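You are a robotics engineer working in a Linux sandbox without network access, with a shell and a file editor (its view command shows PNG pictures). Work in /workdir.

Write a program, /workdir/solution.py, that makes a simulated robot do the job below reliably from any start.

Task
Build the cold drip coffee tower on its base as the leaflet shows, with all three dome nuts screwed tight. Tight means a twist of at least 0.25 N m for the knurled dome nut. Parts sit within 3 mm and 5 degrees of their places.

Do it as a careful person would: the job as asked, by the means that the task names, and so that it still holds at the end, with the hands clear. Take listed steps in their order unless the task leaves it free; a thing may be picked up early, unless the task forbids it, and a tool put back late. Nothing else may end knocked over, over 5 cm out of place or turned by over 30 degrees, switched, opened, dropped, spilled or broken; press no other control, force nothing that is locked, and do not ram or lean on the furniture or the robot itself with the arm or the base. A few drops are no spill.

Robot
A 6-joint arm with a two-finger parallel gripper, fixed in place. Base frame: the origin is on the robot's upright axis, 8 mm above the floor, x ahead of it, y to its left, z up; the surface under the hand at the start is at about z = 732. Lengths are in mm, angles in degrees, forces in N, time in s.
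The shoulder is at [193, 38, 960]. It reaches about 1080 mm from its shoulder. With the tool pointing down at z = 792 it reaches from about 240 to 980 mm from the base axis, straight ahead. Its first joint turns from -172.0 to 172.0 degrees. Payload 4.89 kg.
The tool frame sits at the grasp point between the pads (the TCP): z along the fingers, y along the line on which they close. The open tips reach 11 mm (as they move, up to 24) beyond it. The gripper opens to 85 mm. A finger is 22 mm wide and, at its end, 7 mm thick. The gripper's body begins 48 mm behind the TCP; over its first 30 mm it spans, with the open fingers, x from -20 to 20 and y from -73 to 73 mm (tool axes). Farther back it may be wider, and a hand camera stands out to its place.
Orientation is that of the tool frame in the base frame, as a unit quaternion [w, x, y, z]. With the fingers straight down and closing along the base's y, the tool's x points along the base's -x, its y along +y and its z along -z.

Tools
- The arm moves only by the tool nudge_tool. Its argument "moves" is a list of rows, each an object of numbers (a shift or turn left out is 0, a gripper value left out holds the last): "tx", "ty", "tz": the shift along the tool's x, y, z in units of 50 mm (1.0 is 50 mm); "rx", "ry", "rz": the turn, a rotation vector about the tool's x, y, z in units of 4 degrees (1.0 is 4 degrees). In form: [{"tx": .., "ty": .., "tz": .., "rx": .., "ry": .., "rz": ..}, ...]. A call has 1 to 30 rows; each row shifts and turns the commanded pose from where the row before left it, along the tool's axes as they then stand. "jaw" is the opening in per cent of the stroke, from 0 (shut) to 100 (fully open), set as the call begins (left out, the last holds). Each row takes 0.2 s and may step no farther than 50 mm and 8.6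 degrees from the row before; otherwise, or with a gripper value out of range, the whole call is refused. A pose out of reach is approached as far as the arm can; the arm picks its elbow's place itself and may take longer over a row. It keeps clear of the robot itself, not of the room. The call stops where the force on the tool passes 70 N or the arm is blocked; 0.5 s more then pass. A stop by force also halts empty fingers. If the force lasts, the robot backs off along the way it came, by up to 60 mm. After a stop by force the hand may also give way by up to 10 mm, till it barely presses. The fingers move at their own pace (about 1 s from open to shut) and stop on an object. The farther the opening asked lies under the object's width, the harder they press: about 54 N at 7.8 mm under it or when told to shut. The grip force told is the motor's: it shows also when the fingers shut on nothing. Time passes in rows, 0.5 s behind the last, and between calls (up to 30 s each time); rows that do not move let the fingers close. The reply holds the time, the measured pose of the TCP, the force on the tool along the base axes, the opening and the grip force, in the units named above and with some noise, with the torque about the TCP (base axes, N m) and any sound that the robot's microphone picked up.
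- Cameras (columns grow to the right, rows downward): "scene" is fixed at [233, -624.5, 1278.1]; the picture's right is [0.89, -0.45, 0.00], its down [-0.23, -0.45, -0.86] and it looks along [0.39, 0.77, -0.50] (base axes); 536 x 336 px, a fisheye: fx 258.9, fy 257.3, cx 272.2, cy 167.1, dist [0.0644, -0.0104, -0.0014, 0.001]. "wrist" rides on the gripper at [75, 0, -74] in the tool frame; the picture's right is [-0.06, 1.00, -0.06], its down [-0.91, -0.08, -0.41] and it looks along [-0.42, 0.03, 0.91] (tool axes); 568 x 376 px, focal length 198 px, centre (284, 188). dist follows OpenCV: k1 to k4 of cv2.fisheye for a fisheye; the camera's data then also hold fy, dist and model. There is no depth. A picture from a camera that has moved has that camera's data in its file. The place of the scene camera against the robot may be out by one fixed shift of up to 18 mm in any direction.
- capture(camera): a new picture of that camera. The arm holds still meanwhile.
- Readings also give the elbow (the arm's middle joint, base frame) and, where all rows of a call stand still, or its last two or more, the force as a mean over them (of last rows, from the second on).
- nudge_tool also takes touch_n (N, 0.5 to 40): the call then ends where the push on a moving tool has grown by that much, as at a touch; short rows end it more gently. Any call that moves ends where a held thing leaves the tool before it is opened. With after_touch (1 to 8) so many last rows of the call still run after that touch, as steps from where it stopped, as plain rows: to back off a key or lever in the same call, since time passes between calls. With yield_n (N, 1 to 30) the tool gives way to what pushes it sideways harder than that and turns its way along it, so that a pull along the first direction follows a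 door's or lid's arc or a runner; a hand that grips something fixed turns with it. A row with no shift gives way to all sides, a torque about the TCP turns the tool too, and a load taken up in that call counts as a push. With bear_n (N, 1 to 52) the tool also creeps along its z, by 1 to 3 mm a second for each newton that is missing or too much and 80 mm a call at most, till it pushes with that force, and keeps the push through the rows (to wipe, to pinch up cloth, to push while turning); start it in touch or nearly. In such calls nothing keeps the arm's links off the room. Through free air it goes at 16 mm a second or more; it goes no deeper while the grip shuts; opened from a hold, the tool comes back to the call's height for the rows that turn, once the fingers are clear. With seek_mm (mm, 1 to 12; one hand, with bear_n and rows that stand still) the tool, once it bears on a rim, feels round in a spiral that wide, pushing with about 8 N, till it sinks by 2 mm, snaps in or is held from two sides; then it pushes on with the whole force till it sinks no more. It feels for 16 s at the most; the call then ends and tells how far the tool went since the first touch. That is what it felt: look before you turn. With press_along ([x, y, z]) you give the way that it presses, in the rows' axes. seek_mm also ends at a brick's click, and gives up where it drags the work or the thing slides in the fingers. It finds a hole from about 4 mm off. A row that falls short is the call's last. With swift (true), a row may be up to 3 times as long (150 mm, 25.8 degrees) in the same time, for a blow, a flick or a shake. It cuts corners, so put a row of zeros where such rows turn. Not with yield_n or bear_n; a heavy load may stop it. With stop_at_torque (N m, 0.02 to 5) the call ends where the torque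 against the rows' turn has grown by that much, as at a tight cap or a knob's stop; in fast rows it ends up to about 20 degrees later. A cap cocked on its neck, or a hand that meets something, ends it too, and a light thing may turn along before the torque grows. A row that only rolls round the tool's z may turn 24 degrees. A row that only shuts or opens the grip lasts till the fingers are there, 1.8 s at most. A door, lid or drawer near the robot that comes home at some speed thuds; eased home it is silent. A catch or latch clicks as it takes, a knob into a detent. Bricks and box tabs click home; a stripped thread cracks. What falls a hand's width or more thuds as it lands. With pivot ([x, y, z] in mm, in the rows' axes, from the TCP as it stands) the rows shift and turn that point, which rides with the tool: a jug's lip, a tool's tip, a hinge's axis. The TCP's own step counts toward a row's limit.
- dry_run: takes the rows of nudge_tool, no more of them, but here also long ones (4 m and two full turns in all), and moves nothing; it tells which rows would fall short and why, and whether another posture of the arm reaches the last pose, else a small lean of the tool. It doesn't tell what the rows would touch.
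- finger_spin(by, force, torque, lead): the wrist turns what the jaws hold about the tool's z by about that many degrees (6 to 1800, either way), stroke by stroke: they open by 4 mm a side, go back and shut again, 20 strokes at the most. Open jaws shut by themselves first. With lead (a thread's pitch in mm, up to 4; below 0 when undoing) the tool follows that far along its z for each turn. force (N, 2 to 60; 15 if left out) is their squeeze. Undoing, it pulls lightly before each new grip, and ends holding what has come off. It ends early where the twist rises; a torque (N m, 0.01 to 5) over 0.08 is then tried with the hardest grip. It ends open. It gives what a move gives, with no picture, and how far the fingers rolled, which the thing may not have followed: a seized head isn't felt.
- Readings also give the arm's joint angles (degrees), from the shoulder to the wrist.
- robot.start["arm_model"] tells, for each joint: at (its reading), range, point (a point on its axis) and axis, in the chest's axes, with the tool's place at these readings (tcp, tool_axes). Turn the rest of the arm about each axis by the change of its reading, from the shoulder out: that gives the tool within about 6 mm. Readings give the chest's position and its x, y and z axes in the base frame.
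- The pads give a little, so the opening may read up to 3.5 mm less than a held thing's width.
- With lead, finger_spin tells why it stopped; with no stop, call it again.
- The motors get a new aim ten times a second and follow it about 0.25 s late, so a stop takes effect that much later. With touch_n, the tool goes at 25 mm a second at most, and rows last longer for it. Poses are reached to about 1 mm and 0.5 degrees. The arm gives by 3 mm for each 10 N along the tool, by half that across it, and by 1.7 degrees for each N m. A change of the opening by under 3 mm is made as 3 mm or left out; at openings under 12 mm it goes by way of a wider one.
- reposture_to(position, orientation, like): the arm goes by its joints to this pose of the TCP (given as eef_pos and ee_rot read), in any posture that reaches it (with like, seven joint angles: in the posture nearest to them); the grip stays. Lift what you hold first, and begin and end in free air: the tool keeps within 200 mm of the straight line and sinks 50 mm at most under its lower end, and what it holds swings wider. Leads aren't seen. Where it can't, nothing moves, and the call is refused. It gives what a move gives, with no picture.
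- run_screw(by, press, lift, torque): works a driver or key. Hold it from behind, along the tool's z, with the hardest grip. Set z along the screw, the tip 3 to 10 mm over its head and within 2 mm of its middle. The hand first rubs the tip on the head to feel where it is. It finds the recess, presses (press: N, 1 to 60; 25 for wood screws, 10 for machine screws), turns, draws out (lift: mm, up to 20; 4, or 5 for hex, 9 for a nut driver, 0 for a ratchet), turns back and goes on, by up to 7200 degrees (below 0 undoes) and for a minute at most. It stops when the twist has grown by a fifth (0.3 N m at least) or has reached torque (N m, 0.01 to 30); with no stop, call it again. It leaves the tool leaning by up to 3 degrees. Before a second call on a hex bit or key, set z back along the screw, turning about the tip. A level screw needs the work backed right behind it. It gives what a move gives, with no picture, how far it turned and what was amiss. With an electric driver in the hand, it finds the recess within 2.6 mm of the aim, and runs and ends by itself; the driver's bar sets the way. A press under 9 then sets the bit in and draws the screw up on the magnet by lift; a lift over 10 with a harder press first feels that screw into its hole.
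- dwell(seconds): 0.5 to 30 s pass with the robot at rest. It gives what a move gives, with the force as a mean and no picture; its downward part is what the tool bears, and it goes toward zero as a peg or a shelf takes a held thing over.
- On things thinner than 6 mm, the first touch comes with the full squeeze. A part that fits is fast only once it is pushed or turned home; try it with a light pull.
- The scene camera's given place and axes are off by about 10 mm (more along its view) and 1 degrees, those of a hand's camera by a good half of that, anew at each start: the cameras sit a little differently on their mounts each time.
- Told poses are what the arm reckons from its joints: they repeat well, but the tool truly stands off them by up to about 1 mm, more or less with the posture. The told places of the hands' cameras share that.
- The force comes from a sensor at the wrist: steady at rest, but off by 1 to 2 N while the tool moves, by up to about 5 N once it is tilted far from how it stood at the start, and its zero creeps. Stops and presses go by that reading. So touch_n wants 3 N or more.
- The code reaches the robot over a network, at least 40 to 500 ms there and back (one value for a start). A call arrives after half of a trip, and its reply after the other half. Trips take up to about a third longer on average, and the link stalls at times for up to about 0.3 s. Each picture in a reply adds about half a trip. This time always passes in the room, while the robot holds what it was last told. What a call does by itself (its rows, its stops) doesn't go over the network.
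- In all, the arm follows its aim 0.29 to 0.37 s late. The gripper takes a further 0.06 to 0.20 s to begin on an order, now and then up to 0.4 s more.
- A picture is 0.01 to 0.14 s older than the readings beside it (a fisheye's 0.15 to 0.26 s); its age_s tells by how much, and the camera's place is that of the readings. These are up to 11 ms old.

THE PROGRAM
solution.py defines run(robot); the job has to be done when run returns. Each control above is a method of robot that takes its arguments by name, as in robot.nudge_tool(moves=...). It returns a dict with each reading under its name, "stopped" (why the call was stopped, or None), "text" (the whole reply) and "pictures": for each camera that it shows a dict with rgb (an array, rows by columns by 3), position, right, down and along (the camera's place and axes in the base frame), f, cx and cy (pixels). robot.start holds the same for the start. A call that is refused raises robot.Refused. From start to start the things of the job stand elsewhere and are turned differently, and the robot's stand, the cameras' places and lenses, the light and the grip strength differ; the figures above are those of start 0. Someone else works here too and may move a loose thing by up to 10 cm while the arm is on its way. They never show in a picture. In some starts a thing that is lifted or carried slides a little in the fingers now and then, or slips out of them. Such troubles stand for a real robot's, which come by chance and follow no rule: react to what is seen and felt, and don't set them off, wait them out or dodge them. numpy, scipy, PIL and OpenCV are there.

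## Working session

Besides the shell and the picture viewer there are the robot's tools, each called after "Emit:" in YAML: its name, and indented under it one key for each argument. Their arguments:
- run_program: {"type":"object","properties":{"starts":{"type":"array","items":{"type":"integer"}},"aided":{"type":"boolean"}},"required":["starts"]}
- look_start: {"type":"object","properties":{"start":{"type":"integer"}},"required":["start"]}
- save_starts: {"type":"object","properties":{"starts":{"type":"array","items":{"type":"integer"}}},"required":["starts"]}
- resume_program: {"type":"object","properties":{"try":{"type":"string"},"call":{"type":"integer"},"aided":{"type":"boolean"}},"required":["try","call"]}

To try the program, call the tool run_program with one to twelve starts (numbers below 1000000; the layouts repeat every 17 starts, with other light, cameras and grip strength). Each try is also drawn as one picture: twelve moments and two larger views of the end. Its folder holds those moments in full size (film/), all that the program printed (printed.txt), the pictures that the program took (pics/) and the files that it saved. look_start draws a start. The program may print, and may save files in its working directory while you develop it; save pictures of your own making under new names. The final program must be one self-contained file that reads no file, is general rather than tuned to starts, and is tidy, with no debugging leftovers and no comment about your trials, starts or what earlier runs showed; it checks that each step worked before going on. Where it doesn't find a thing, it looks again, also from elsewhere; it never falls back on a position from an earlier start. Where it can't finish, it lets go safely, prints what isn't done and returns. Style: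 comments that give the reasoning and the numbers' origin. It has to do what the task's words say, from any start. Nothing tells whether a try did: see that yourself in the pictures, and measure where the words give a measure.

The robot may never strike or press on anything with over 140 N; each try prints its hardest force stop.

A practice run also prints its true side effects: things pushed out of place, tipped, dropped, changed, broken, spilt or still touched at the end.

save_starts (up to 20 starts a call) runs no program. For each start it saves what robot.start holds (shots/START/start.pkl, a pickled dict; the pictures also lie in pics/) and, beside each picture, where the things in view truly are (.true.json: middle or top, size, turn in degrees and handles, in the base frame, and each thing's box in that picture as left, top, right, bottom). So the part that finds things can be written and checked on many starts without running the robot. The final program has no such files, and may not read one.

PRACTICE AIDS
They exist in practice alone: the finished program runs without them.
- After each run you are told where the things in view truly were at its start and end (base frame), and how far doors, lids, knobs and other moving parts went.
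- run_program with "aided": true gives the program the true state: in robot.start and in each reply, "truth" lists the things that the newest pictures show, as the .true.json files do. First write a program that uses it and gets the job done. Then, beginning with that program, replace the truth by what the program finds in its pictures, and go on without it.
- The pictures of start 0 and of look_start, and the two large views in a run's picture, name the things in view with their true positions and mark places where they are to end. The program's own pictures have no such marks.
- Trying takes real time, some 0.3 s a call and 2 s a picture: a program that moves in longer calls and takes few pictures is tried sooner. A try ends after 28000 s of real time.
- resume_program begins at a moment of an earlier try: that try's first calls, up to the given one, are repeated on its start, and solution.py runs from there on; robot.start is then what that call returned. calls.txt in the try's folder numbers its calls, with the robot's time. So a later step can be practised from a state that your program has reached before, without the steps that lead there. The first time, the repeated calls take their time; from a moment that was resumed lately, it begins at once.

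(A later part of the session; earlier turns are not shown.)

View /workdir/tmp/m.png

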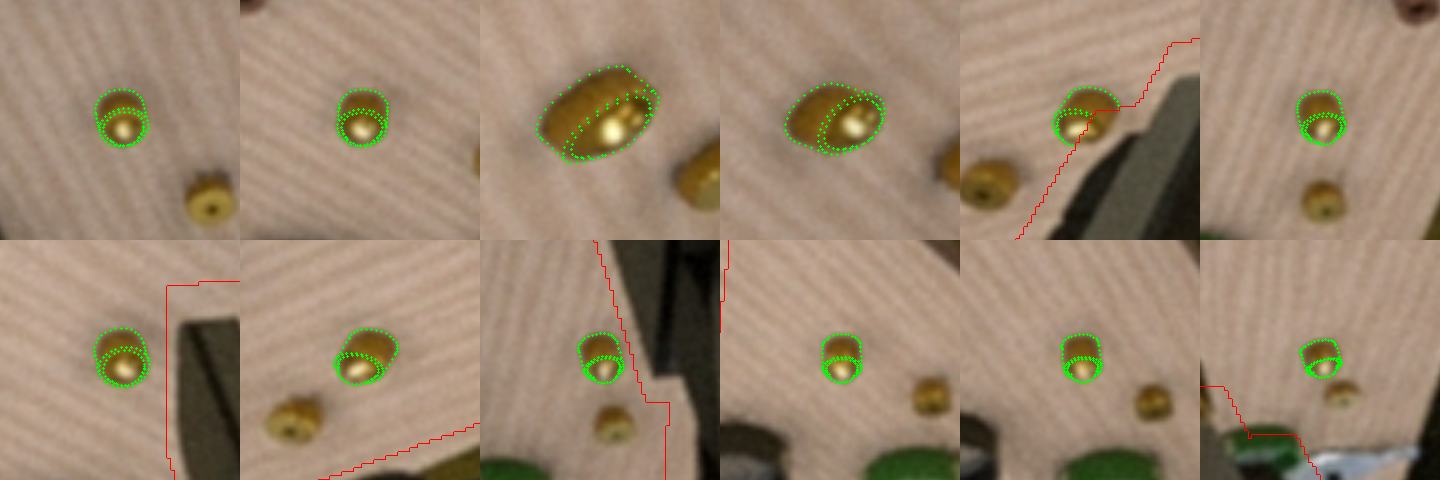

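```bash
cd /workdir && wc -l src/*.py && cat src/d_job.py | head -520
```

```text
   233 src/a_shapes.py
   390 src/b_vision.py
   200 src/c_arm.py
   587 src/d_job.py
   523 src/e_work.py
    99 src/z_dev.py
  2032 total


# --------------------------------------------------------------------------
# Telling the parts from the neighbouring kits' look-alikes
# --------------------------------------------------------------------------

# Bounds on logarithms of: brightness against the bench; red/green and green/blue
# against the grey base plate; and the spread of the brightness round the part.
WALNUT = [(-1.3, -0.15), (0.1, 0.5), (0.05, 0.6), (0, 0.2)]
BRASS = [(-0.9, 0.5), (0.02, 0.4), (0.28, 3), (0, 0.3)]
DOMED_BRASS = [(-1.8, -0.3), (0.1, 0.5), (0.55, 3), (0.17, 1)]
PALE = [(-0.45, 0.9), (-0.07, 0.06), (-0.1, 0.2), (0, 0.22)]
CLEAR = [(-0.35, 0.12), (-0.08, 0.06), (0, 0.28), (0, 0.13)]
# The circle (r, z) on each part where its material shows from above.
MATERIALS = {FLASK: (12, 30, CLEAR), SHELF: (29, 12, WALNUT), CYLINDER: (24.5, 38, BRASS),
             FILTER: (11, 6, PALE), SPREADER: (17, 9, PALE), PILLAR: (8, 60, WALNUT),
             NUT: (7, 19, DOMED_BRASS), VESSEL: (16, 17, BRASS), LID: (19, 11.3, WALNUT)}
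# The share of a part's edges that has to show: from afar, from close by, and on the tower.
# Each lies about midway between what the part gives and what other things or its empty place
# give: a dome nut has 0.6 to 0.9, for instance, and a bare rod 0.2.
LEAST_MATCH = {FLASK: (0.3, 0.26, 0.35), SHELF: (0.42, 0.42, 0.35), CYLINDER: (0.33, 0.38, 0.42),
               FILTER: (0.42, 0.42, 0.3), SPREADER: (0.42, 0.42, 0.43), PILLAR: (0.42, 0.5, 0.35),
               NUT: (0.42, 0.5, 0.38), VESSEL: (0.2, 0.33, 0.33), LID: (0.42, 0.5, 0.48)}


def tones(body, views, r, z):
    """Log colours round a circle on a body: views by points by channels."""
    found = []
    for view in views:
        pixels = view.pixels(body.outward(r * level(np.arange(0, 360, 20.0)) + z * UP))
        if view.shows(pixels).all():
            found.append(cv2.remap(view.rgb, pixels[None].astype(np.float32), None,
                                   cv2.INTER_LINEAR)[0])
    return np.log(np.array(found, float) + 8)


def plainly_seen(body, score, on_tower=False):
    """Whether that match, in two close views, proves a part. A fallen one shows a quarter less."""
    return score > LEAST_MATCH[body.shape][1 + on_tower] * (0.75 if body.lean > 45 else 1)


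def is_thumb_nut(body, views, others):
    """On a thumb nut its own shape matches better by about 0.25, on a dome nut no better."""
    rival = Body(THUMB_NUT, body.place, body.axes, body.scale)
    return (body.shape is NUT and body.lean < 45
            and slide(rival, views, 1, 0.5, others)[1] > match(body, views, others=others)[0] + 0.13)


def best_views(views, place, count):
    showing = [v for v in views if v.shows(v.pixels(place))]
    return sorted(showing, key=lambda v: np.linalg.norm(v.eye - place))[:count]


# --------------------------------------------------------------------------
# Grips and seats
# --------------------------------------------------------------------------

# Where the pads take each part, the better way first: its width there, how low they may reach
# and where that band ends. They reach as low as the tower allows, as parts may slide.
# The shelf's ring is 13.4 mm thick, but the flat inner pad meets the hollow with its edges,
# which makes 16.3 mm; the shelf's second band is an eye.
BANDS = {FLASK: [(56, 22, 40), (37, 55, 66)], SHELF: [(16.3, 1.5, 12), (24, 1.5, 12)],
         CYLINDER: [(44, 40, 56)], FILTER: [(7, 56, 72)], SPREADER: [(47, 2, 18)],
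         PILLAR: [(22, 28, 60)], NUT: [(24.4, 2, 15)], VESSEL: [(58, 42, 75)],
         LID: [(18, 13, 28)]}

# How a part can come to rest after a fall: the lean of its axis, its width between the pads,
# and how far from its foot they take it, so that they miss the bench as it is stood up again.
FALLEN = {FLASK: [(90, 56, 25), (180, 56, 25)], SHELF: [],
          CYLINDER: [(81, 54, 35.5), (106, 54, 35.5), (180, 54, 35.5)], FILTER: [(102, 7, 26)],
          SPREADER: [(90, 47, 17.5), (180, 47, 9)], PILLAR: [(90, 22, 30)], NUT: [(90, 24.4, 17.5)],
          VESSEL: [(90, 58, 35), (180, 58, 35)], LID: [(140, 60, 7.5), (180, 60, 7.5)]}

# Heights over the bench for each step of the leaflet: where the part's foot first meets the
# tower, and where it comes to rest.
SEATS = [(20, 14), (ROD_TOP, 105.7), (117.7, 84), (140, 87), (160, 134),
         *[(ROD_TOP, 117.7)] * 3, (ROD_TOP, 177.7), *[(ROD_TOP, 189.7)] * 3, (189.7, 175.7),
         (250.7, 244.4)]
# How far the fingers may lean; a negative tilt has the camera on the upper side.
TILTS = (0, 2, 4, 6, 8, 11, 14, 18, 22, 26, 30, 35, 40, 45, -15, -22, -30, -38, -45, -52, -60)
PITCH = 1.25  # the rods are M8
SLEEVE = (18, 60, 85)  # the band on a rod's thick foot, where leaning pads miss the shelf
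TIGHT = 0.33  # N m: the 0.25 asked for, and four times the scatter of a reading


class Grip:
    """A hold on a part: the tool's pose, and the width between the pads."""

    def __init__(self, body, band, heading, tilt, spot=(0, 0, 0), skew=0):
        self.width, lowest, highest = np.array(band) * body.scale
        self.heading, self.tilt, self.skew, self.tool = heading, tilt, skew, hand(heading, tilt)
        # A leaning pad, 22 mm wide, reaches lowest with one corner. The middle of its level
        # chord, a little higher up, goes on the spot, so that shutting does not shift the part.
        slope, height = np.tan(np.radians(abs(tilt) + 1e-6)), min(highest - lowest, 11)
        ahead = min(height / slope, 22 * np.hypot(1, slope) - height * slope)
        way = -1 if tilt < 0 else 1
        corner = body.outward(spot) + lowest * UP - way * level(heading) * (ahead - height * slope) / 2
        self.tcp = corner - 11 * way * self.tool[:, 0] - tip_reach(self.width) * self.tool[:, 2]

    @property
    def pose(self):
        return self.tcp, self.tool


def carried(body, start, end):
    """Where a held body is after the tool has gone from one pose to another."""
    rotation = end[1] @ start[1].T
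    return Body(body.shape, end[0] + rotation @ (body.place - start[0]), rotation @ body.axes,
                body.scale)


def carried_pose(pose, old, new):
    """A pose that goes along with a body."""
    rotation = new.axes @ old.axes.T
    return new.place + rotation @ (pose[0] - old.place), rotation @ pose[1]


def pitching_pose(body, pose, goal):
    """The tool's pose that makes a body, now held at pose, that goal, with the pads still level."""
    if body.shape.round:
        across = body.axes.T @ pose[1][:, 1]
        body = body.moved(by=wrap(bearing_of(across) - 90, 180) * body.axes[:, 2])
    return carried_pose(pose, body, goal)


def setting_pose(body, pose, goal, heading):
    """The tool's pose that stands a body, now held at pose, at goal, near that heading."""
    swing = np.cross(body.axes[:, 2], UP)
    rotation = turn(unit(swing) * body.lean)
    spin = wrap(heading - heading_of(rotation @ pose[1]))
    if not body.shape.round:
        spin += wrap(bearing_of(goal.axes[:, 0]) - bearing_of(rotation @ body.axes[:, 0]) - spin, 120)
    rotation = turn(spin * UP) @ rotation
    return goal.place + rotation @ (pose[0] - body.place), rotation @ pose[1]


def raised(pose, height):
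    return pose[0] + height * UP, pose[1]


def lowest_point(pose, opening):
    return pose[0][2] + (hand_points(round(opening)) @ pose[1][2]).min()


# --------------------------------------------------------------------------
# The job
# --------------------------------------------------------------------------

class Job:
    BENCH = 740  # the task gives 732, and the robot's stand differs by about 1 cm

    def __init__(self, robot):
        self.arm = Arm(robot)
        self.base = self.rods = self.first_base = None
        self.built, self.loose = [], []
        self.strangers = np.zeros((0, 4))  # posts over whatever else stands on the bench
        self.held = None  # the body in the fingers, and the tool's pose at which it is so
        self.vacated = None  # where that body stood
        self.first_blots, self.first_found = None, []  # the bench as it was before the work began
        self.rejected = []  # what was taken for a part, but did not bear a close look
        self.bad_grips = []  # (width, tilt) of those with which the present step failed
        self.blocked = []  # the tool's poses that the present step could not get to
        self.grip_rate = 5.5  # N for each mm of squeeze; the data sheet's, till it is measured
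        self.doubts = []
        self.bench_tone = self.grey_tone = None

    # ---- keeping clear ----

    def posts(self, but=None):
        bodies = [b for b in [self.base] + self.built + self.loose if b is not None and b is not but]
        if self.vacated and not self.held and not but:
            bodies.append(self.goal()[0].moved(12 * UP))  # what has left the fingers may be there
        return np.vstack([self.strangers] + [b.posts() for b in bodies])

    def clearance(self, pose, opening, posts):
        """Room round the hand; that round the arm counts less, as no force stop guards it."""
        tcp, tool = pose
        return min(gap(tcp + hand_points(round(opening)) @ tool.T, 0, posts),
                   0.7 * gap(self.arm.links(tcp, tool), Arm.LINK_RADIUS, posts))

    def in_hand(self, pose=None):
        return carried(*self.held, pose or self.arm.pose)

    def route(self, start, end, opening):
        """Rows from pose to pose: direct if that is short and clear, else up, over and down."""
        arm, posts = self.arm, self.posts()

        def room(pose):
            least = self.clearance(pose, opening, posts)
            if self.held:
                least = min(least, gap(self.in_hand(pose).outward(self.held[0].shape.points), 0, posts))
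            return least

        enough = min(20, room(start) - 1, room(end) - 1)
        spare = min(6, arm.spare(*start), arm.spare(*end))
        ways = [[]] if apart(start[0], end[0]) < 60 else []
        top = max(start[0][2], end[0][2])
        for aside, rise in itertools.product((0, 90, -90), (0, 50, 110, 180, 250)):
            ways.append([(np.r_[p[:2], top + rise] + aside * level(arm.bearing(p) + 90) * (p[2] < top), r)
                         for p, r in (start, end)])
            if aside:
                ways[-1] = [raised(start, 30)] + ways[-1] + [raised(end, 30)]
        best = (-np.inf, None)
        for way in ways:
            corners, rows = [start] + way + [end], []
            for a, b in zip(corners, corners[1:]):
                if np.linalg.norm(a[0] - b[0]) > 0.01 or not way or not np.allclose(a[1], b[1]):
                    rows += [arm.drawn_in(*pose, spare) for pose in arm.line(a, b, 30)]
            least = np.inf
            for before, pose in zip([start] + rows, rows):
                # Away from its ends, where it runs fast, a way has to leave more room.
                far = min(np.linalg.norm(pose[0] - start[0]), np.linalg.norm(pose[0] - end[0])) > 110
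                halfway = arm.between(before, pose, [0.5])[0]
                least = min(least, min(room(pose), room(halfway)) - (20 if far else enough))
                if least < best[0]:
                    break
            if least >= 0:
                return rows
            if least > best[0]:
                best = (least, rows)
        if best[0] < 3 - max(enough, 8):
            raise Setback("no clear way")
        return best[1]

    def travel(self, pose):
        stopped = self.arm.follow(self.route(self.arm.aim, pose, self.arm.opening))
        if stopped:
            raise Setback("stopped on the way: " + stopped)

    # ---- finding things ----

    def lookout(self, pose):
        """The pose, raised till the hand is well clear of everything."""
        posts = self.posts()
        for rise in range(0, 300, 10):
            higher = self.arm.drawn_in(*raised(pose, rise))
            if self.clearance(higher, self.arm.opening, posts) > 18:
                break
        return higher

    def view_from(self, tcp, tool):
        self.travel(self.lookout((tcp, tool)))
        return self.arm.look()

    def over_bench(self, bearing, distance, height, twist=0):
        """A picture from high enough to pass over the leaflets, which stand 260 mm tall."""
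        place = self.arm.shoulder + distance * level(bearing)
        return self.view_from(np.r_[place[:2], self.BENCH + height], hand(bearing + twist))

    def spot_base(self, views):
        """Where the base's plate and ring show best, each view on its own, and how well."""
        total = 0
        for view in views:
            chart = Chart([view], self.arm.shoulder, 1200, 4.0)
            score = np.max([chart.rings(np.array([[0, 0, 80 * k, self.BENCH + 10]]))
                            + 0.5 * chart.rings(np.array([[0, 0, 31 * k, self.BENCH + 18]]))
                            for k in (0.9, 0.95, 1, 1.05, 1.1)], 0)
            # Before calibration the views disagree by about 10 mm.
            spread = cv2.dilate(np.maximum(score, 0) ** 2, np.ones((5, 5)))
            total = total + cv2.GaussianBlur(spread, (0, 0), 1.5)
        return np.r_[chart.peaks(total, 1, 60)[0], self.BENCH], total.max()

    def bench_views(self, centre, spread=1.0):
        """Two rows of pictures over the kit. The twists move the fingers' blind spots about."""
        return [self.over_bench(self.arm.bearing(centre) + spread * side, 640 + spread * out, 300, twist)
                for side, out, twist in ((-32, -140, 0), (-16, -140, 25), (0, -140, -25),
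                                         (16, -140, 25), (32, -140, 0), (30, 140, -20),
                                         (15, 140, 20), (-15, 140, -20), (-30, 140, 20))]

    def base_views(self, centre):
        """Pictures from all round the base: large turns and tilts show the mount's error."""
        views = []
        for side, tilt in ((-130, 0), (-70, 0), (-50, 30), (0, 30), (50, 30), (0, 0), (70, 0), (130, 0)):
            heading = self.arm.bearing(centre) + side
            views.append(self.view_from(centre + 290 * UP - 3 * tilt * level(heading), hand(heading, tilt)))
        return views

    def measure_base(self, views, centre):
        chart, trials = Chart(views, centre, 115, 1.5), []
        for z, k in itertools.product(self.BENCH + np.arange(-32, 33, 4), np.arange(0.86, 1.15, 0.02)):
            score = chart.rings(np.array([[0, 0, 80 * k, z + 8], [0, 0, 29 * k, z + 20],
                                          [0, 0, 33 * k, z + 20]]))
            trials.append((score.max(), k, *chart.peaks(score, 1, 10)[0], z))
        _, scale, *place = max(trials)
        base = max((Body(BASE, place, turn(a * UP), scale) for a in range(0, 120, 2)),
                   key=lambda b: match(b, views)[0])
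        return fit(base, views, (5, 5, 5, 0, 0, 5, 0.05), widths=(4, 3, 2, 2, 1.5, 1, 1))

    def find_base(self):
        """Searches the bench for the base and calibrates the camera; returns the views."""
        views = []
        for bearings in ((25, -5, -35, -65), (-95, -50, -20, 10, 55, 85)):
            views += [self.over_bench(bearing, 620, 390) for bearing in bearings]
            centre, score = self.spot_base(views)
            if score < 0.6:  # the base scores 1 to 2, other round things under 0.5
                continue
            views += self.bench_views(centre) + self.base_views(centre)
            if min(len(room_spots(views, calibrate=True)) for _ in range(2)) < 20:
                continue
            base = self.measure_base(views[-8:], centre)
            if match(base, views[-8:])[0] > 0.5:
                # The farthest rod first, so that the camera never hangs over a finished one.
                self.rods = np.array(sorted(ROD_CIRCLE * SPOKES, reverse=True,
                                            key=lambda rod: apart(base.outward(rod), self.arm.shoulder)))
                self.base = self.first_base = base
                self.bench_tone = np.median(tones(base, views, 100, 0), (0, 1))
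                self.grey_tone = np.median(tones(base, views, 48, 12), (0, 1))
                return views
        raise Setback("the base is not to be seen")

    def survey(self, spread):
        """Finds the base, and returns pictures of all that lies round it."""
        if self.base is None:
            return self.find_base()
        views = self.bench_views(self.base.place, spread) + self.base_views(self.base.place)
        if not self.recheck_base(views[-8:], 200):
            raise Setback("the base is no longer to be seen")
        return views

    def merit(self, body, views):
        """How well the body's edges match, less what speaks against its material."""
        views = best_views(views, body.middle, 8)
        # In one or two views, there are chance matches.
        merit = match(body, views, others=[self.base] + self.built)[0] * min(len(views) / 3, 1)
        r, z, bounds = MATERIALS[body.shape]
        seen = tones(body, views, r, z)
        if len(seen) and body.lean < 45:
            tone = np.median(seen, (0, 1))
            red, green, blue = tone - self.grey_tone
            looks = np.array([(tone - self.bench_tone).mean(), red - green, green - blue,
                              np.median(seen.mean(2).std(1))])
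            merit -= np.abs(looks - np.clip(looks, *np.transpose(bounds))) @ [0.5, 2, 1, 2]
        # A kit lies round its own base; the neighbours' parts begin some 350 mm off.
        return merit - max(apart(body.place, self.base.place) - 350, 0) / 1000

    def standing(self, shape, chart):
        """The upright parts of one shape that there seem to be, the likeliest first."""
        bench, scale, found = self.base.place[2], self.base.scale, []
        rims = scale * shape.rims[(shape.rims[:, 3] > 2) & (shape.rims[:, 2] > 4)
                                  & ~shape.rims[:, :2].any(1)]
        rims[:, 3] = bench + 3 * np.round(rims[:, 3] / 3)  # so that shapes share their fields
        rings = chart.rings(rims)
        # The flask is all glass: its edges alone match no better than clutter does by chance.
        haze = 0.6 * chart.haze(bench + 20) if shape is FLASK else 0 * rings
        for x, y in chart.peaks(rings + haze, 24, 12):
            body = Body(shape, (x, y, bench), np.eye(3), scale)
            near = best_views(chart.views, body.middle, 8)
            if len(near) < 2:
                continue
            if not shape.round:
                body = max((body.moved(by=a * UP) for a in range(0, 120, 2)),
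                           key=lambda b: match(b, near[:3])[0])
            body = slide(body, near, 3, 1)[0]
            merit = self.merit(body, chart.views) + haze[chart.index(body.place)]
            found.append((merit - self.distrust(body), body))
        return [body for merit, body in sorted(found, key=lambda f: -f[0]) if merit > LEAST_MATCH[shape][0]]

    def distrust(self, body):
        return 0.12 * sum(b.shape is body.shape and apart(b.place, body.place) < 8 for b in self.rejected)

    def find_parts(self, views, wanted):
        """Adds to the loose parts those of the wanted shapes that are missing there."""
        chart = Chart(views, self.first_base.place, 560, 2.0)
        # The plainest parts claim their places first, the faint glass last.
        for shape in (SHELF, PILLAR, LID, FILTER, SPREADER, CYLINDER, NUT, VESSEL, FLASK):
            missing = wanted.count(shape) - sum(b.shape is shape for b in self.loose)
            guesses = self.standing(shape, chart) if missing > 0 else []
            for _ in range(missing):
                guesses = [body for body in guesses if self.has_room(body)]
                self.loose += (self.seek_lost(shape, chart, guesses) if self.first_found else guesses)[:1]
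        self.find_strangers(views)
        if not self.first_found:
            self.first_found = list(self.loose)
            self.first_blots = chart.blots(self.base.place[2] + 10) * chart.clear_of([self.base] + self.loose, 25)

    def forget_gone(self, parts, views):
        """Forgets those loose parts whose places the views show bare, and returns them. A part
        that is still there matches 0.3 or more, the bare bench about 0.1."""
        gone = []
        for body in parts:
            near, others = best_views(views, body.middle, 4), [b for b in self.near(body.place) if b is not body]
            if any(v.edges_of(body, others)[2] > 0.5 for v in near) and slide(body, near, 2, 1, others)[1] < 0.2:
                gone.append(body)
        self.loose = [body for body in self.loose if body not in gone]
        return gone

    def seek_lost(self, shape, chart, guesses):
        """Looks closely at the best guesses, and at the blots that are new on the bench, for a part
        that has fallen or has been moved; returns what it finds, the likeliest first."""
        found, new = [], chart.blots(self.base.place[2] + 10) - cv2.dilate(self.first_blots, np.ones((7, 7)))
        new = chart.blurred(np.maximum(new, 0) * chart.clear_of([self.base] + self.loose, 10), shape.radius / 2)
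        fallen = self.vacated is not None and self.vacated.shape is shape
        for spot in [body.place[:2] for body in guesses[:2]] + list(chart.peaks(new - 0.15, 4, 30)):
            in_range = 350 < apart(spot, self.arm.shoulder) < 1090 and apart(spot, self.first_base.place) < 480
            novelty = new[chart.index(spot)]  # 0.4 or more for a part that has come to lie there
            if in_range and (novelty > 0.15 or not fallen) and all(score < 0.65 for score, _ in found):
                found += [(score + 0.3 * novelty - self.distrust(body), body)
                          for score, body in self.identify(shape, spot) if body.lean < 45 or novelty > 0.15]
        return [body for _, body in sorted(found, key=lambda f: -f[0])]

    def identify(self, shape, spot):
        """Looks closely for a part near a spot, whichever way up it lies: [(match, body)] or []."""
        spot, found = np.r_[spot, self.base.place[2]], []
        rests = [[resting(shape, spot, self.base.scale, lean, bearing)
                  for bearing in (range(0, 360 if lean % 180 else 1, 6) if shape.round else range(0, 120, 2))]
                 for lean in [0] + [rest[0] for rest in FALLEN[shape]]]
        tallest = max((bodies[0] for bodies in rests), key=lambda body: body.top)
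        # The camera looks at the spot from either side of the way to the tower, not across it.
        side = wrap(bearing_of(self.base.place - spot) - self.arm.bearing(spot))
        side = np.copysign(40 + min(abs(side), 110) * (apart(spot, self.base.place) < 200), side)
        views, others = self.close_views(tallest, self.arm.bearing(spot) + side, 15), self.near(spot)
        span = min(max(shape.radius, shape.height / 2), 40) + 6
        for bodies in rests:
            trials = sorted((slide(body, views, span, 1.2, others) for body in bodies), key=lambda t: -t[1])
            for body, _ in trials[:6]:
                body = fit(body, views, (2, 2, 0.5, 0, 0, 4 * (len(bodies) > 1), 0), others)
                # Of the many ways to lie, one fits a single view by chance, so both have to tell.
                groups = [views] if body.lean < 45 else [[view] for view in views]
                found.append((np.mean([match(body, group, others=others)[0] for group in groups]), body))
        score, body = max(found, key=lambda f: f[0] - 0.06 * (f[1].lean > 45))
        genuine = plainly_seen(body, score) and self.has_room(body) and not is_thumb_nut(body, views, others)
        return [(score, body)] if genuine else []

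    def near(self, place):
        return [b for b in [self.base] + self.built + self.loose if apart(b.place, place) < 200]

    def has_room(self, body):
        return apart(body.middle, self.base.place) > BASE.radius * body.scale + 6 and all(
            apart(body.middle, b.middle) > min(b.shape.radius, 36) + 8 for b in self.loose)

    def find_strangers(self, views):
        """Posts over all spots that stand above the bench and belong to no part of the kit."""
        spots = np.vstack([room_spots(views), self.strangers[:, [0, 1, 3]]])
        spots = spots[(spots[:, 2] > self.base.place[2] + 10) & (spots[:, 2] < self.base.place[2] + 265)]
        for body in [self.base] + self.loose:
            extent = body.shape.radius if body.lean < 45 else max(body.shape.radius, body.shape.height / 2)
            spots = spots[np.hypot(*(spots - body.middle).T[:2]) > extent * body.scale + 25]
        cells = {tuple(spot[:2] // 25): spot for spot in spots[np.argsort(spots[:, 2])]}
        self.strangers = np.array([(x, y, 10, z) for x, y, z in cells.values()]).reshape(-1, 4)

    def built_on(self, base):
        return [carried(b, (self.base.place, self.base.axes), (base.place, base.axes))
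                for b in self.built]

    def note_base(self, base):
        self.base, self.built = base, self.built_on(base)

    def recheck_base(self, views, span=0, pivot=None):
        """Follows the base, which stands loose, to where these views show it, if they do: up to
        span away, and turned about its middle or about the rod at pivot."""
        newest = [self.in_hand() if self.held else self.goal()[0]]  # it may hide some of the tower

        def showing(base):
            tower = [base] + self.built_on(base)
            keyed = [(b, [o for o in tower + newest if o is not b]) for b in tower if not b.shape.round]
            return np.average([match(b, views, others=others)[0] for b, others in keyed], weights=[
                np.clip(sum(len(v.edges_of(b, others)[0]) for v in views) - 25, 1, 100) for b, others in keyed])

        # Each fit starts level on the bench. It may leave it a little, to take out the arm's own
        # error in the posture that it works in.
        bench, k = self.first_base.place[2], self.base.scale
        starts = [Body(BASE, (*self.base.place[:2], bench), turn(bearing_of(self.base.axes[:, 0]) * UP), k)]
        if span:
            chart = Chart(views, self.base.place, span + 90, 1.5)
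            plate = chart.rings(np.array([[0, 0, 80 * k, bench + z * k] for z in (0, 10.5)]))
            for place in chart.peaks(plate, 2, 8):
                shift = np.r_[place - self.base.place[:2], 0]
                starts.append(max((starts[0].moved(shift, a * UP) for a in range(-60, 60, 2)), key=showing))
        fits = [fit(start, views, (2, 2, 0.3, 0.1, 0.1, 1, 0), self.built_on(start) + newest,
                    about=start.outward(150 * UP), widths=(3, 2, 1.5, 1, 1)) for start in starts]
        base = max(fits, key=showing)
        if showing(base) < 0.36:  # a true fit gives 0.42 or more, one that is 3 mm off 0.3
            return False
        if pivot is not None:
            base = min((base.moved(by=a * base.axes[:, 2]) for a in (0, 120, 240)),
                       key=lambda b: apart(b.outward(self.base.inward(pivot)), pivot))
        self.note_base(base)
        return True

    # ---- planning ----

    def rods_without(self, shape):
        """The places, in the base's frame, of the rods that bear no such part yet."""
        return self.rods[LEAFLET_ORDER[:len(self.built)].count(shape):]

    def goal(self):
        """The next part at its place on the tower, and how far above that it meets the tower."""
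        step = len(self.built)
        shape, (entry, seat) = LEAFLET_ORDER[step], SEATS[step]
        place = self.base.outward(seat * UP)
        if shape in (PILLAR, NUT):
            place = self.base.outward(self.rods_without(shape)[0] + seat * UP)
        elif shape not in (FLASK, SHELF):
            bearer = {CYLINDER: 1, FILTER: 2, SPREADER: 2, VESSEL: 8, LID: 12}[shape]
            place[:2] = self.built[bearer].place[:2]
        axes = turn(bearing_of(self.base.axes[:, 0]) * UP)
        return Body(shape, place, axes, self.base.scale), (entry - seat) * self.base.scale

    def grips(self, body, way, tilt):
        band = BANDS[body.shape][way]
        if body.lean > 45:
            _, width, z = min(FALLEN[body.shape], key=lambda rest: abs(rest[0] - body.lean))
            return [Grip(body, (width, -7, 7), bearing_of(body.axes[:, 1]) + side, tilt, z * UP)
                    for side in range(-90, 270, 180 if body.lean < 170 else 15)]
        if body.shape.round:
            return [Grip(body, band, self.arm.bearing(body.place) + side, tilt)
                    for side in range(-165, 166, 5)]
        # The shelf is taken by its ring between two arms, or by an eye along its arm; at more
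        # than 22 degrees askew, a pad would meet an arm.
        grips = []
        for spoke, skew, side in itertools.product(SPOKES, (0, -8, 8, -15, 15, -22, 22), (0, 180)):
            heading = bearing_of(body.axes @ spoke) + skew + side + (0 if way else 90)
            spot = ROD_CIRCLE * spoke if way else -27.9 * turn(skew * UP) @ spoke
            grips.append(Grip(body, band, heading, tilt, spot, skew))
        return grips

    def grip_cost(self, pose, opening, lift, posts):
        """Smaller for a pose with more room and less twist; infinite if it can't be had."""
        arm, bench, lowest = self.arm, self.base.place[2], lowest_point(pose, opening)
        tilt = np.degrees(np.arccos(np.clip(-pose[1][2, 2], -1, 1)))
```

```bash
cd /workdir && sed -n 520,600p src/d_job.py; cat src/e_work.py | head -300
```

```text
        tilt = np.degrees(np.arccos(np.clip(-pose[1][2, 2], -1, 1)))
        if lowest < bench or tilt > 73:
            return np.inf
        spare = min(arm.spare(*pose), arm.spare(*raised(pose, lift)))
        if spare < 2 or not arm.wrist_allows(*pose) or arm.links(*pose)[:, 2].min() < bench + 70:
            return np.inf
        room = self.clearance(pose, opening, posts[posts[:, 3] > lowest - 0.2])
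        if room < 1.5:
            return np.inf
        return (60 / min(room, 15) + 45 / min(spare, 20) + abs(arm.roll(*pose) - 8) / 60
                + max(tilt - 45, 0) / 3)

    def takes(self, body, way, tilt, posts):
        """The grips of one kind that can be had, with their costs, the best first."""
        takes = []
        for grip in self.grips(body, way, tilt):
            cost = self.grip_cost(grip.pose, grip.width + 16, 50, posts) + (grip.skew / 15) ** 4
            if cost < np.inf:
                sight = np.linspace(grip.tcp + grip.tool @ CAMERA, body.middle, 12)
                cost += 5 * sum((tool[:, 1] @ grip.tool[:, 1]) ** 4
                                for tcp, tool in self.blocked if apart(tcp, grip.tcp) < 20)
                takes.append((cost + 2 * (gap(sight, 0, posts) < 6), grip))
        return sorted(takes, key=lambda take: take[0])

    def plan(self, body, goals, lift):
        """The best grip that serves both to take the body and to set it down as one of the
        goals: (cost, grip, the hand's heading there)."""
        posts, best = self.posts(but=body), (np.inf, None, None)
        for way, tilt in itertools.product(range(len(BANDS[body.shape])), TILTS):
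            # Leaning pads meet the shelf's ring with their corners, and it rolls between them.
            handicap = 8 * way + abs(tilt) / (1.4 if body.shape is SHELF and not way else 5)
            # A low camera sees the shelf edge-on, and can't tell how it hangs in the fingers.
            handicap += max(tilt - 22, 0) * (body.shape is SHELF)
            handicap += 10 * sum(abs(width - BANDS[body.shape][way][0] * body.scale) + abs(bad - tilt) / 10 < 1
                                 for width, bad in self.bad_grips)
            if handicap + 13 > best[0]:
                continue
            takes = self.takes(body, way, tilt, posts)[:1 if body.shape.round and body.lean < 45 else 8]
            for (cost, grip), goal in itertools.product(takes, goals):
                pose = pitching_pose(body, grip.pose, goal)
                cost += self.grip_cost(pose, grip.width + 8, lift, posts) + handicap
                # Over the tower, the base has to show ahead of the fingers.
                sight = (self.base.place - pose[0]) @ pose[1] - CAMERA
                cost += 8 * (apart(goal.place, self.base.place) < BASE.radius and -sight[0] > sight[2])
                if cost < best[0]:
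                    best = (cost, grip, heading_of(pose[1]))
        return best

    def handy(self, body, base, loose):
        """Whether the hand gets well at a part, with the tower there and these parts about."""
        bodies = [base] + self.built_on(base) + [b for b in loose if b is not body]
        posts = np.vstack([self.strangers] + [b.posts() for b in bodies])
        return any(cost < 20 for tilt in TILTS for way in range(len(BANDS[body.shape]))
                   for cost, _ in self.takes(body, way, tilt, posts))

    def free_places(self, body, lean, clear_of=()):
        """The body at that lean, turned every way, wherever the bench surely has room for it:
        where it is, and where a part about as large has been taken from. These places lie well
        away from the given bodies and stay handy, also if the last of those is the towed base."""
        shape, posts, goals = body.shape, self.posts(but=body), []
        base = [b for b in [self.base, *clear_of] if b.shape is BASE][-1]
        for old in [body] + [b for b in self.first_found if b.shape.radius > shape.radius - 6]:
            spot = np.r_[old.middle[:2], base.place[2]]
            if (all(apart(spot, b.place) > b.shape.radius + shape.radius + 40 for b in clear_of)
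                    and self.handy(resting(shape, spot, body.scale), base, set(self.loose) - {body})):
                goals += [resting(shape, spot, body.scale, lean, a) for a in range(0, 360, 15)]
        return [g for g in goals if gap(g.posts()[:, :3] * [1, 1, 0], g.posts()[:, 2], posts) > 15]


    # ---- looking closely ----

    def close_views(self, body, heading, tilt):
        """Two close pictures of a body: one from the side, then one at that heading."""
        top = np.r_[body.middle[:2], body.top]
        side = -80 * np.sign(wrap(heading - self.arm.bearing(top)) + 0.1)
        return [self.view_from(top + 20 * UP - 24 * tool[:, 2], tool)
                for tool in (hand(heading + side), hand(heading, tilt))]

    def locate(self, body, views, span):
        """The loose body where these views show it. A single view is one from between the
        fingers, in whose shade less of it shows."""
        self.loose.remove(body)
        others = self.near(body.place)
        turns = range(0, 360, 4) if 45 < body.lean < 170 and len(views) > 1 else [0]
        found = max((slide(body.moved(by=a * UP, about=body.middle), views, span, 0.75, others)
                     for a in turns), key=lambda trial: trial[1])[0]
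        spin = 0 if body.shape.round and body.lean < 45 else 3
        found = fit(found, views, (2, 2, 0.5, 0, 0, spin, 0), others)
        score = match(found, views, others=others)[0] * (1.4 if len(views) == 1 else 1)
        if len(views) == 1 and views[0].edges_of(body, others)[2] < 0.5 * views[0].edges_of(body)[2]:
            found = body  # behind a neighbour, it is left to the fingers to tell
        elif not plainly_seen(found, score) or len(views) > 1 and is_thumb_nut(found, views, others):
            self.rejected.append(body)
            raise Setback(f"the {body.shape.name} is not where it was seen")
        self.loose.insert(0, found)
        return found

    def follow_base(self, views, pivot=None):
        """Finds the base again in close views, or from farther off if the tower hides it there."""
        if not (self.recheck_base(views, 110, pivot)
                or self.recheck_base(self.base_views(self.base.place), 110, pivot)):
            raise Setback("the base is no longer where it was")

    def on_tower(self, heading=None, tilt=15, pivot=None):
        """The next part, if it is seen upright at or over its place."""
        goal, lift = self.goal()
        heading = self.arm.bearing(goal.place) if heading is None else heading
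        views = self.close_views(goal.moved(12 * UP), heading, tilt)
        self.follow_base(views, pivot)
        goal, others = self.goal()[0], [self.base] + self.built
        rises = np.arange(-1, min(lift, 30), 0.5)
        scores = match(goal, views, rises[:, None] * UP, others) - 0.08 * (rises > 1.5)
        body = goal.moved(rises[scores.argmax()] * UP)
        body = fit(body, views, (1, 1, 1, 0.5, 0.5, 0 if body.shape.round else 1, 0), others)
        in_line = apart(body.place, goal.place) < 2.5 and body.lean < 4
        return body if in_line and plainly_seen(body, match(body, views, others=others)[0], True) else None

    def height_left(self, part):
        return part.place[2] - self.goal()[0].place[2]

    def check_hold(self):
        """Follows the held part if it has slid down, swung or turned between the pads; returns
        the view that shows it."""
        if not self.holding():
            raise Setback(f"the {self.in_hand().shape.name} has slipped out of the fingers")
        arm, body, view = self.arm, self.in_hand(), self.arm.look()
        pads = arm.tcp + (tip_reach(arm.opening) - 5) * arm.tool[:, 2]
        frame, expected = hand(heading_of(arm.tool)), match(body, [view])[0]
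        drops = np.arange(-8, body.top - pads[2] + 8, 0.5)[:, None] * -UP
        turns = [(0, swing, 0) for swing in range(-30, 31, 2)]
        if body.shape is SHELF and expected < 0.6:
            turns += itertools.product(range(-9, 10, 3), range(-9, 10, 3), range(-12, 13, 2))
        trials = []
        for angles in turns:
            turned = body.moved(by=frame @ angles, about=pads)
            scores = match(turned, [view], drops)
            trials.append((scores.max() - np.linalg.norm(angles) / 300, turned.moved(drops[scores.argmax()])))
        trials.sort(key=lambda trial: -trial[0])
        doubt = (0.5, 0.2, 1, 0.2, 1, 0, 0) if body.shape.round else (1, 0.5, 1, 1, 1, 1, 0)
        fits = [fit(start, [view], doubt, frame=frame, about=pads)
                for start in [body] + [trial[1] for trial in trials[:1 if body.shape.round else 6]]]
        # One picture tells less than those before the grip did, so it has to fit clearly better.
        scores = [expected] + [match(b, [view])[0] - (0.08 if k else 0.06) for k, b in enumerate(fits)]
        self.held = (([body] + fits)[np.argmax(scores)], arm.pose)
        return view

    # ---- taking and setting down ----

    def holding(self):
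        return self.held is not None and self.arm.gripping()

    def reach_for(self, body, pose):
        """Brings the open fingers down round a body."""
        depth = body.top + 8 - lowest_point(pose, self.arm.opening)
        self.travel(self.arm.drawn_in(*raised(pose, depth), 1))
        if self.arm.feel(pose, 5):
            self.blocked.append(pose)
            raise Setback(f"something is in the way of the {body.shape.name}")

    def as_gripped(self, body, grip):
        """The body as a picture shows it between the shut pads, which may have turned a shelf."""
        view = self.arm.look()
        if body.shape.round:
            return fit(body, [view], (0.3, 0.3, 0, 0, 0, 0, 0))
        found = max((slide(body.moved(by=a * UP, about=self.arm.tcp + 20 * self.arm.tool[:, 2]), [view], 4, 1)
                     for a in range(-12, 13)), key=lambda trial: trial[1])[0]
        found = fit(found, [view], (1, 1, 0, 0, 0, 2, 0))
        # From a leaning hand the shelf is seen edge-on, and about 1 mm too far off.
        return found.moved(-np.interp(grip.tilt, [26, 40], [0, 0.9]) * level(grip.heading))

    def take(self, planned, grip):
        """Lifts a part, unless a close look shows it so that this grip won't do; tells which."""
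        arm = self.arm
        arm.jaws(grip.width + 16)
        views = self.close_views(planned, grip.heading, grip.tilt)
        body = self.locate(planned, views, 9)
        if self.forget_gone([b for b in self.loose if 0 < apart(b.place, body.place) < 160], views):
            raise Setback(f"a part next to the {body.shape.name} has been moved")
        pose = carried_pose(grip.pose, planned, body)
        if self.grip_cost(pose, grip.width + 15, 30, self.posts(but=body)) == np.inf:
            return False
        self.reach_for(body, pose)
        # A last look: the part may have been moved while the hand came down.
        self.vacated = self.locate(body, [arm.look()], 1.5)
        arm.settle(*pose)
        arm.jaws(0)
        self.loose.remove(self.vacated)
        if not -4 < arm.opening - grip.width < 2:
            self.rejected.append(body)
            raise Setback(f"the fingers missed the {body.shape.name}")
        # The pads have pushed it to their middle; it still stands on the bench.
        across = arm.tool[:, 1]
        body = body.moved(across * (across @ (arm.tcp - pose[0])))
        self.held = (self.as_gripped(body, grip), arm.pose)
        arm.go(arm.drawn_in(*raised(arm.pose, 30), 1), 6)
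        self.check_hold()
        if self.in_hand().middle[2] < body.middle[2] + 3:
            self.let_go(body)
            raise Setback(f"the {body.shape.name} has slid back onto the bench")
        return True

    def line_up(self, heading):
        """Sees the held part and the base in one picture; returns the pose that seats it."""
        view = self.check_hold()
        if not (self.recheck_base([view]) or self.recheck_base([view], 110)):
            raise Setback("the base is no longer where it was")
        return setting_pose(*self.held, self.goal()[0], heading)

    def lower(self, seat, lift, force=5):
        """Feels down towards a seat, slowest where contact is due; returns the height left."""
        arm = self.arm
        for height, step in ((lift - 5, 1.2), (4, 4), (-3 - 0.4 * force, 1)):
            if seat[0][2] + height < arm.tcp[2] and arm.feel(raised(seat, height), step, force):
                break
        return arm.tcp[2] - seat[0][2]

    def insert(self, heading, aside, force):
        """Lowers the held part from just over the tower till it bears; returns the height left."""
        arm, (goal, lift) = self.arm, self.goal()
        tcp, tool = self.line_up(heading)
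        seat = (tcp + aside, tool)
        arm.settle(*raised(seat, lift + 4))
        if goal.shape is SHELF:
            # If a far eye catches on its rod, the shelf swings between the pads under a force too
            # small to feel, and wedges at 10 degrees. At this depth it has swung by 5.
            arm.feel(raised(seat, lift - 10.5), 1.2)
            self.check_hold()
            eyes = self.base.inward(self.in_hand().outward(ROD_CIRCLE * SPOKES))
            if eyes[:, 2].max() > ROD_TOP - 4.5 or apart(self.in_hand().place, goal.place) > 5:
                return lift
        left = self.lower(seat, lift, force)
        for more in (0, 7, 20, 35):
            if not 1.5 < left < max(lift - 7, 4) or goal.shape is NUT or not self.holding():
                break
            # It is past the entry, but rubs on the way or is a push fit near its seat.
            self.recheck_base([self.check_hold()])  # this far down, the base may be out of sight
            seat = setting_pose(*self.held, self.goal()[0], heading)
            arm.go(raised(seat, self.height_left(self.in_hand()) + 1), 6)
            left = self.lower(seat, lift, 5 + more if left < 20 else force + min(more, 7))
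        return left

    def put(self, grip, heading):
        """Carries the held part to the tower and lowers it till it bears; tells whether it
        did so at the height of its seat."""
        arm, (goal, lift) = self.arm, self.goal()
        over_rods = self.base.top - goal.place[2]
        seat = setting_pose(*self.held, goal, heading)
        self.travel(arm.drawn_in(*raised(seat, max(lift, over_rods) + 25), 1))
        self.travel(raised(self.line_up(heading), lift + 10))
        sighted = self.base
        for attempt, aside in enumerate([np.zeros(3)] * 2 + list(1.3 * level(np.arange(0, 360, 60.0)))):
            # The filter may be a push fit from the cylinder's mouth on, which takes up to 10 N.
            left = self.insert(heading, aside, 5 if goal.shape is not FILTER else 28 if attempt else 16)
            # A nut slips only over the plain end of its stud, which is 5 mm long.
            if left < max(lift - (2.2 if goal.shape is NUT else 7), 4) or not self.holding():
                return abs(left) < 2 and self.holding()
            arm.go(raised(arm.pose, lift + 10 - self.height_left(self.in_hand())), 4)
            self.note_base(sighted)  # little of it shows from here, so fit upon fit would drift
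        self.bad_grips.append((grip.width, grip.tilt))
        raise Setback(f"the {goal.shape.name} does not go in")

    def let_go(self, body, slack=9):
        arm = self.arm
        if arm.opening > 3:
            arm.jaws(arm.opening + slack)
        self.held = None
        rise = max(body.top + 10 - lowest_point(arm.pose, arm.opening), 10)
        arm.go(arm.drawn_in(*raised(arm.pose, rise), 1), 12)

    def set_down(self, goals):
        """Puts the held part on the bench, as the handiest of these bodies near its old place."""
        posts = self.posts()
        goal = min(goals, key=lambda g: apart(g.middle, self.vacated.middle) / 50
                   + self.grip_cost(pitching_pose(*self.held, g), self.arm.opening + 12, 30, posts))
        self.travel(raised(pitching_pose(*self.held, goal), 25))
        self.check_hold()
        self.lower(pitching_pose(*self.held, goal), 25, 4)
        self.let_go(goal, 12)
        self.vacated = None
        self.loose += [body for _, body in self.identify(goal.shape, goal.middle[:2])]

    def set_aside(self, body, clear_of=()):
        """Stands a part at a free place, or gets it as far up as one grip can: the hand pitches
        by 115 degrees at most, and less among other things. From a lean of 65, a flat part
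        drops on its foot; a tall one is laid where the next grip can stand it up."""
        shape, posts = body.shape, self.posts(but=body)
        flat = [a for a in (25, 45, 65) if shape.height < shape.radius]
        for lean in [0] + [a for a in flat + [rest[0] for rest in FALLEN[shape]] if a < min(body.lean + 1, 179)]:
            goals = [goal for goal in self.free_places(body, lean, clear_of) if lean < 70 or any(
                grip.tool[:2, 2] @ goal.axes[:2, 2] < 0
                for tilt in (45, -45) for _, grip in self.takes(goal, 0, tilt, posts))]
            grip = self.plan(body, goals, 30)[1]
            if grip is not None:
                if self.take(body, grip):
                    self.set_down(goals)
                return
        if shape is not SHELF or not self.rake_in(body):
            self.loose.remove(body)
            self.rejected.append(body)
            raise Setback(f"the {shape.name} can't be taken where it is")

    def rake_in(self, shelf):
        """Drags a far shelf nearer by an eye, held too much askew to carry it; tells if it could."""
        arm, bearing, opening = self.arm, self.arm.bearing(shelf.place), 50
        grips = [Grip(shelf, BANDS[SHELF][1], bearing + side, 45, ROD_CIRCLE * spoke)
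                 for spoke in SPOKES for side in range(-40, 41, 4)]
        costs = [self.grip_cost(grip.pose, opening, 30, self.posts()) for grip in grips]
        way = -40 * level(bearing)
        ahead = shelf.moved(way).posts()
        if min(costs) == np.inf or gap(ahead[:, :3] * [1, 1, 0], ahead[:, 2], self.posts(but=shelf)) < 5:
            return False
        grip = grips[np.argmin(costs)]
        arm.jaws(opening)
        self.reach_for(shelf, grip.pose)
        arm.jaws(grip.width - 3)
        arm.feel((grip.tcp + way, grip.tool), 4, 10)
        self.let_go(shelf, 16)
        self.loose.remove(shelf)
        self.loose += [body for _, body in self.identify(SHELF, (shelf.place + way)[:2])]
        return True

    # ---- drawing the tower near ----

    def spare_for_nuts(self, base):
        """How much farther an upright hand could reach, over the farthest bare rod."""
        return min((self.arm.spare(at, hand(0))
                    for at in base.outward(self.rods_without(NUT) + (ROD_TOP + 50) * UP)), default=np.inf)

    def towing_ways(self, rod, grip, posts):
        """Free ways to tow the tower by a rod till the nuts are in reach: (cost, the base at
        every 4 mm). The plate's far rim trails behind that rod like a cart's axle."""
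        radius = BASE.radius * self.base.scale
        least = min(gap(self.base.place[None], radius, posts), 8)
        # The bench may end soon beyond the patch that the kit covered.
        sides = level(np.arange(0, 360, 10.0)).T
        kit = np.vstack([b.posts() for b in [self.first_base] + self.first_found])
        bounds = (kit[:, :3] @ sides + kit[:, 2:3]).max(0) + 25 - radius
        for way in -4 * level(self.arm.bearing(self.base.place) + np.arange(-90, 91, 10)):
            path, room = [self.base], 40
            while len(path) < 60 and room >= least and (path[-1].place @ sides < bounds).all():
                base, hitch = path[-1], path[-1].outward(rod)
                if len(path) % 3 == 0:
                    hold = self.grip_cost(carried_pose(grip.pose, self.base, base), grip.width + 24, 160, posts)
                    if hold == np.inf:
                        break
                    if self.spare_for_nuts(base) > 12:
                        yield len(path) + 200 / max(room, 1) + hold, path[:]
                shaft = (hitch - base.place) / (ROD_CIRCLE * base.scale)
                if shaft @ way < 0:
                    break  # pushed, it would jack-knife
                swing = np.degrees(np.cross(shaft, way)[2] / (ROD_CIRCLE * base.scale + radius))
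                path.append(base.moved(way, swing * UP, about=hitch))
                room = min(room, gap(path[-1].place[None], radius, posts))

    def plan_tow(self, aside):
        """The best way to tow the tower, with that part out of the way: (how many parts it shuts
        in, the grip, the path). The rod is held low down, as a pull at its top tips the tower."""
        plans, loose = [], [b for b in self.loose if b is not aside]
        posts = np.vstack([self.strangers] + [b.posts() for b in loose])
        for rod in self.rods:
            inward = bearing_of(self.base.place - self.base.outward(rod))
            grips = [Grip(self.base, SLEEVE, inward + skew + 180 * (tilt < 0), tilt, rod)
                     for skew in (-20, 0, 20) for tilt in (45, 52, -60)]
            costs = [self.grip_cost(g.pose, g.width + 24, 160, self.posts(but=aside)) for g in grips]
            plans += [(costs[k] + cost, grips[k], path) for k in np.argsort(costs)[:3] if costs[k] < np.inf
                      for cost, path in self.towing_ways(rod, grips[k], posts)]
        best, tried = (np.inf, None, None), []
        for _, grip, path in sorted(plans, key=lambda plan: plan[0]):
```

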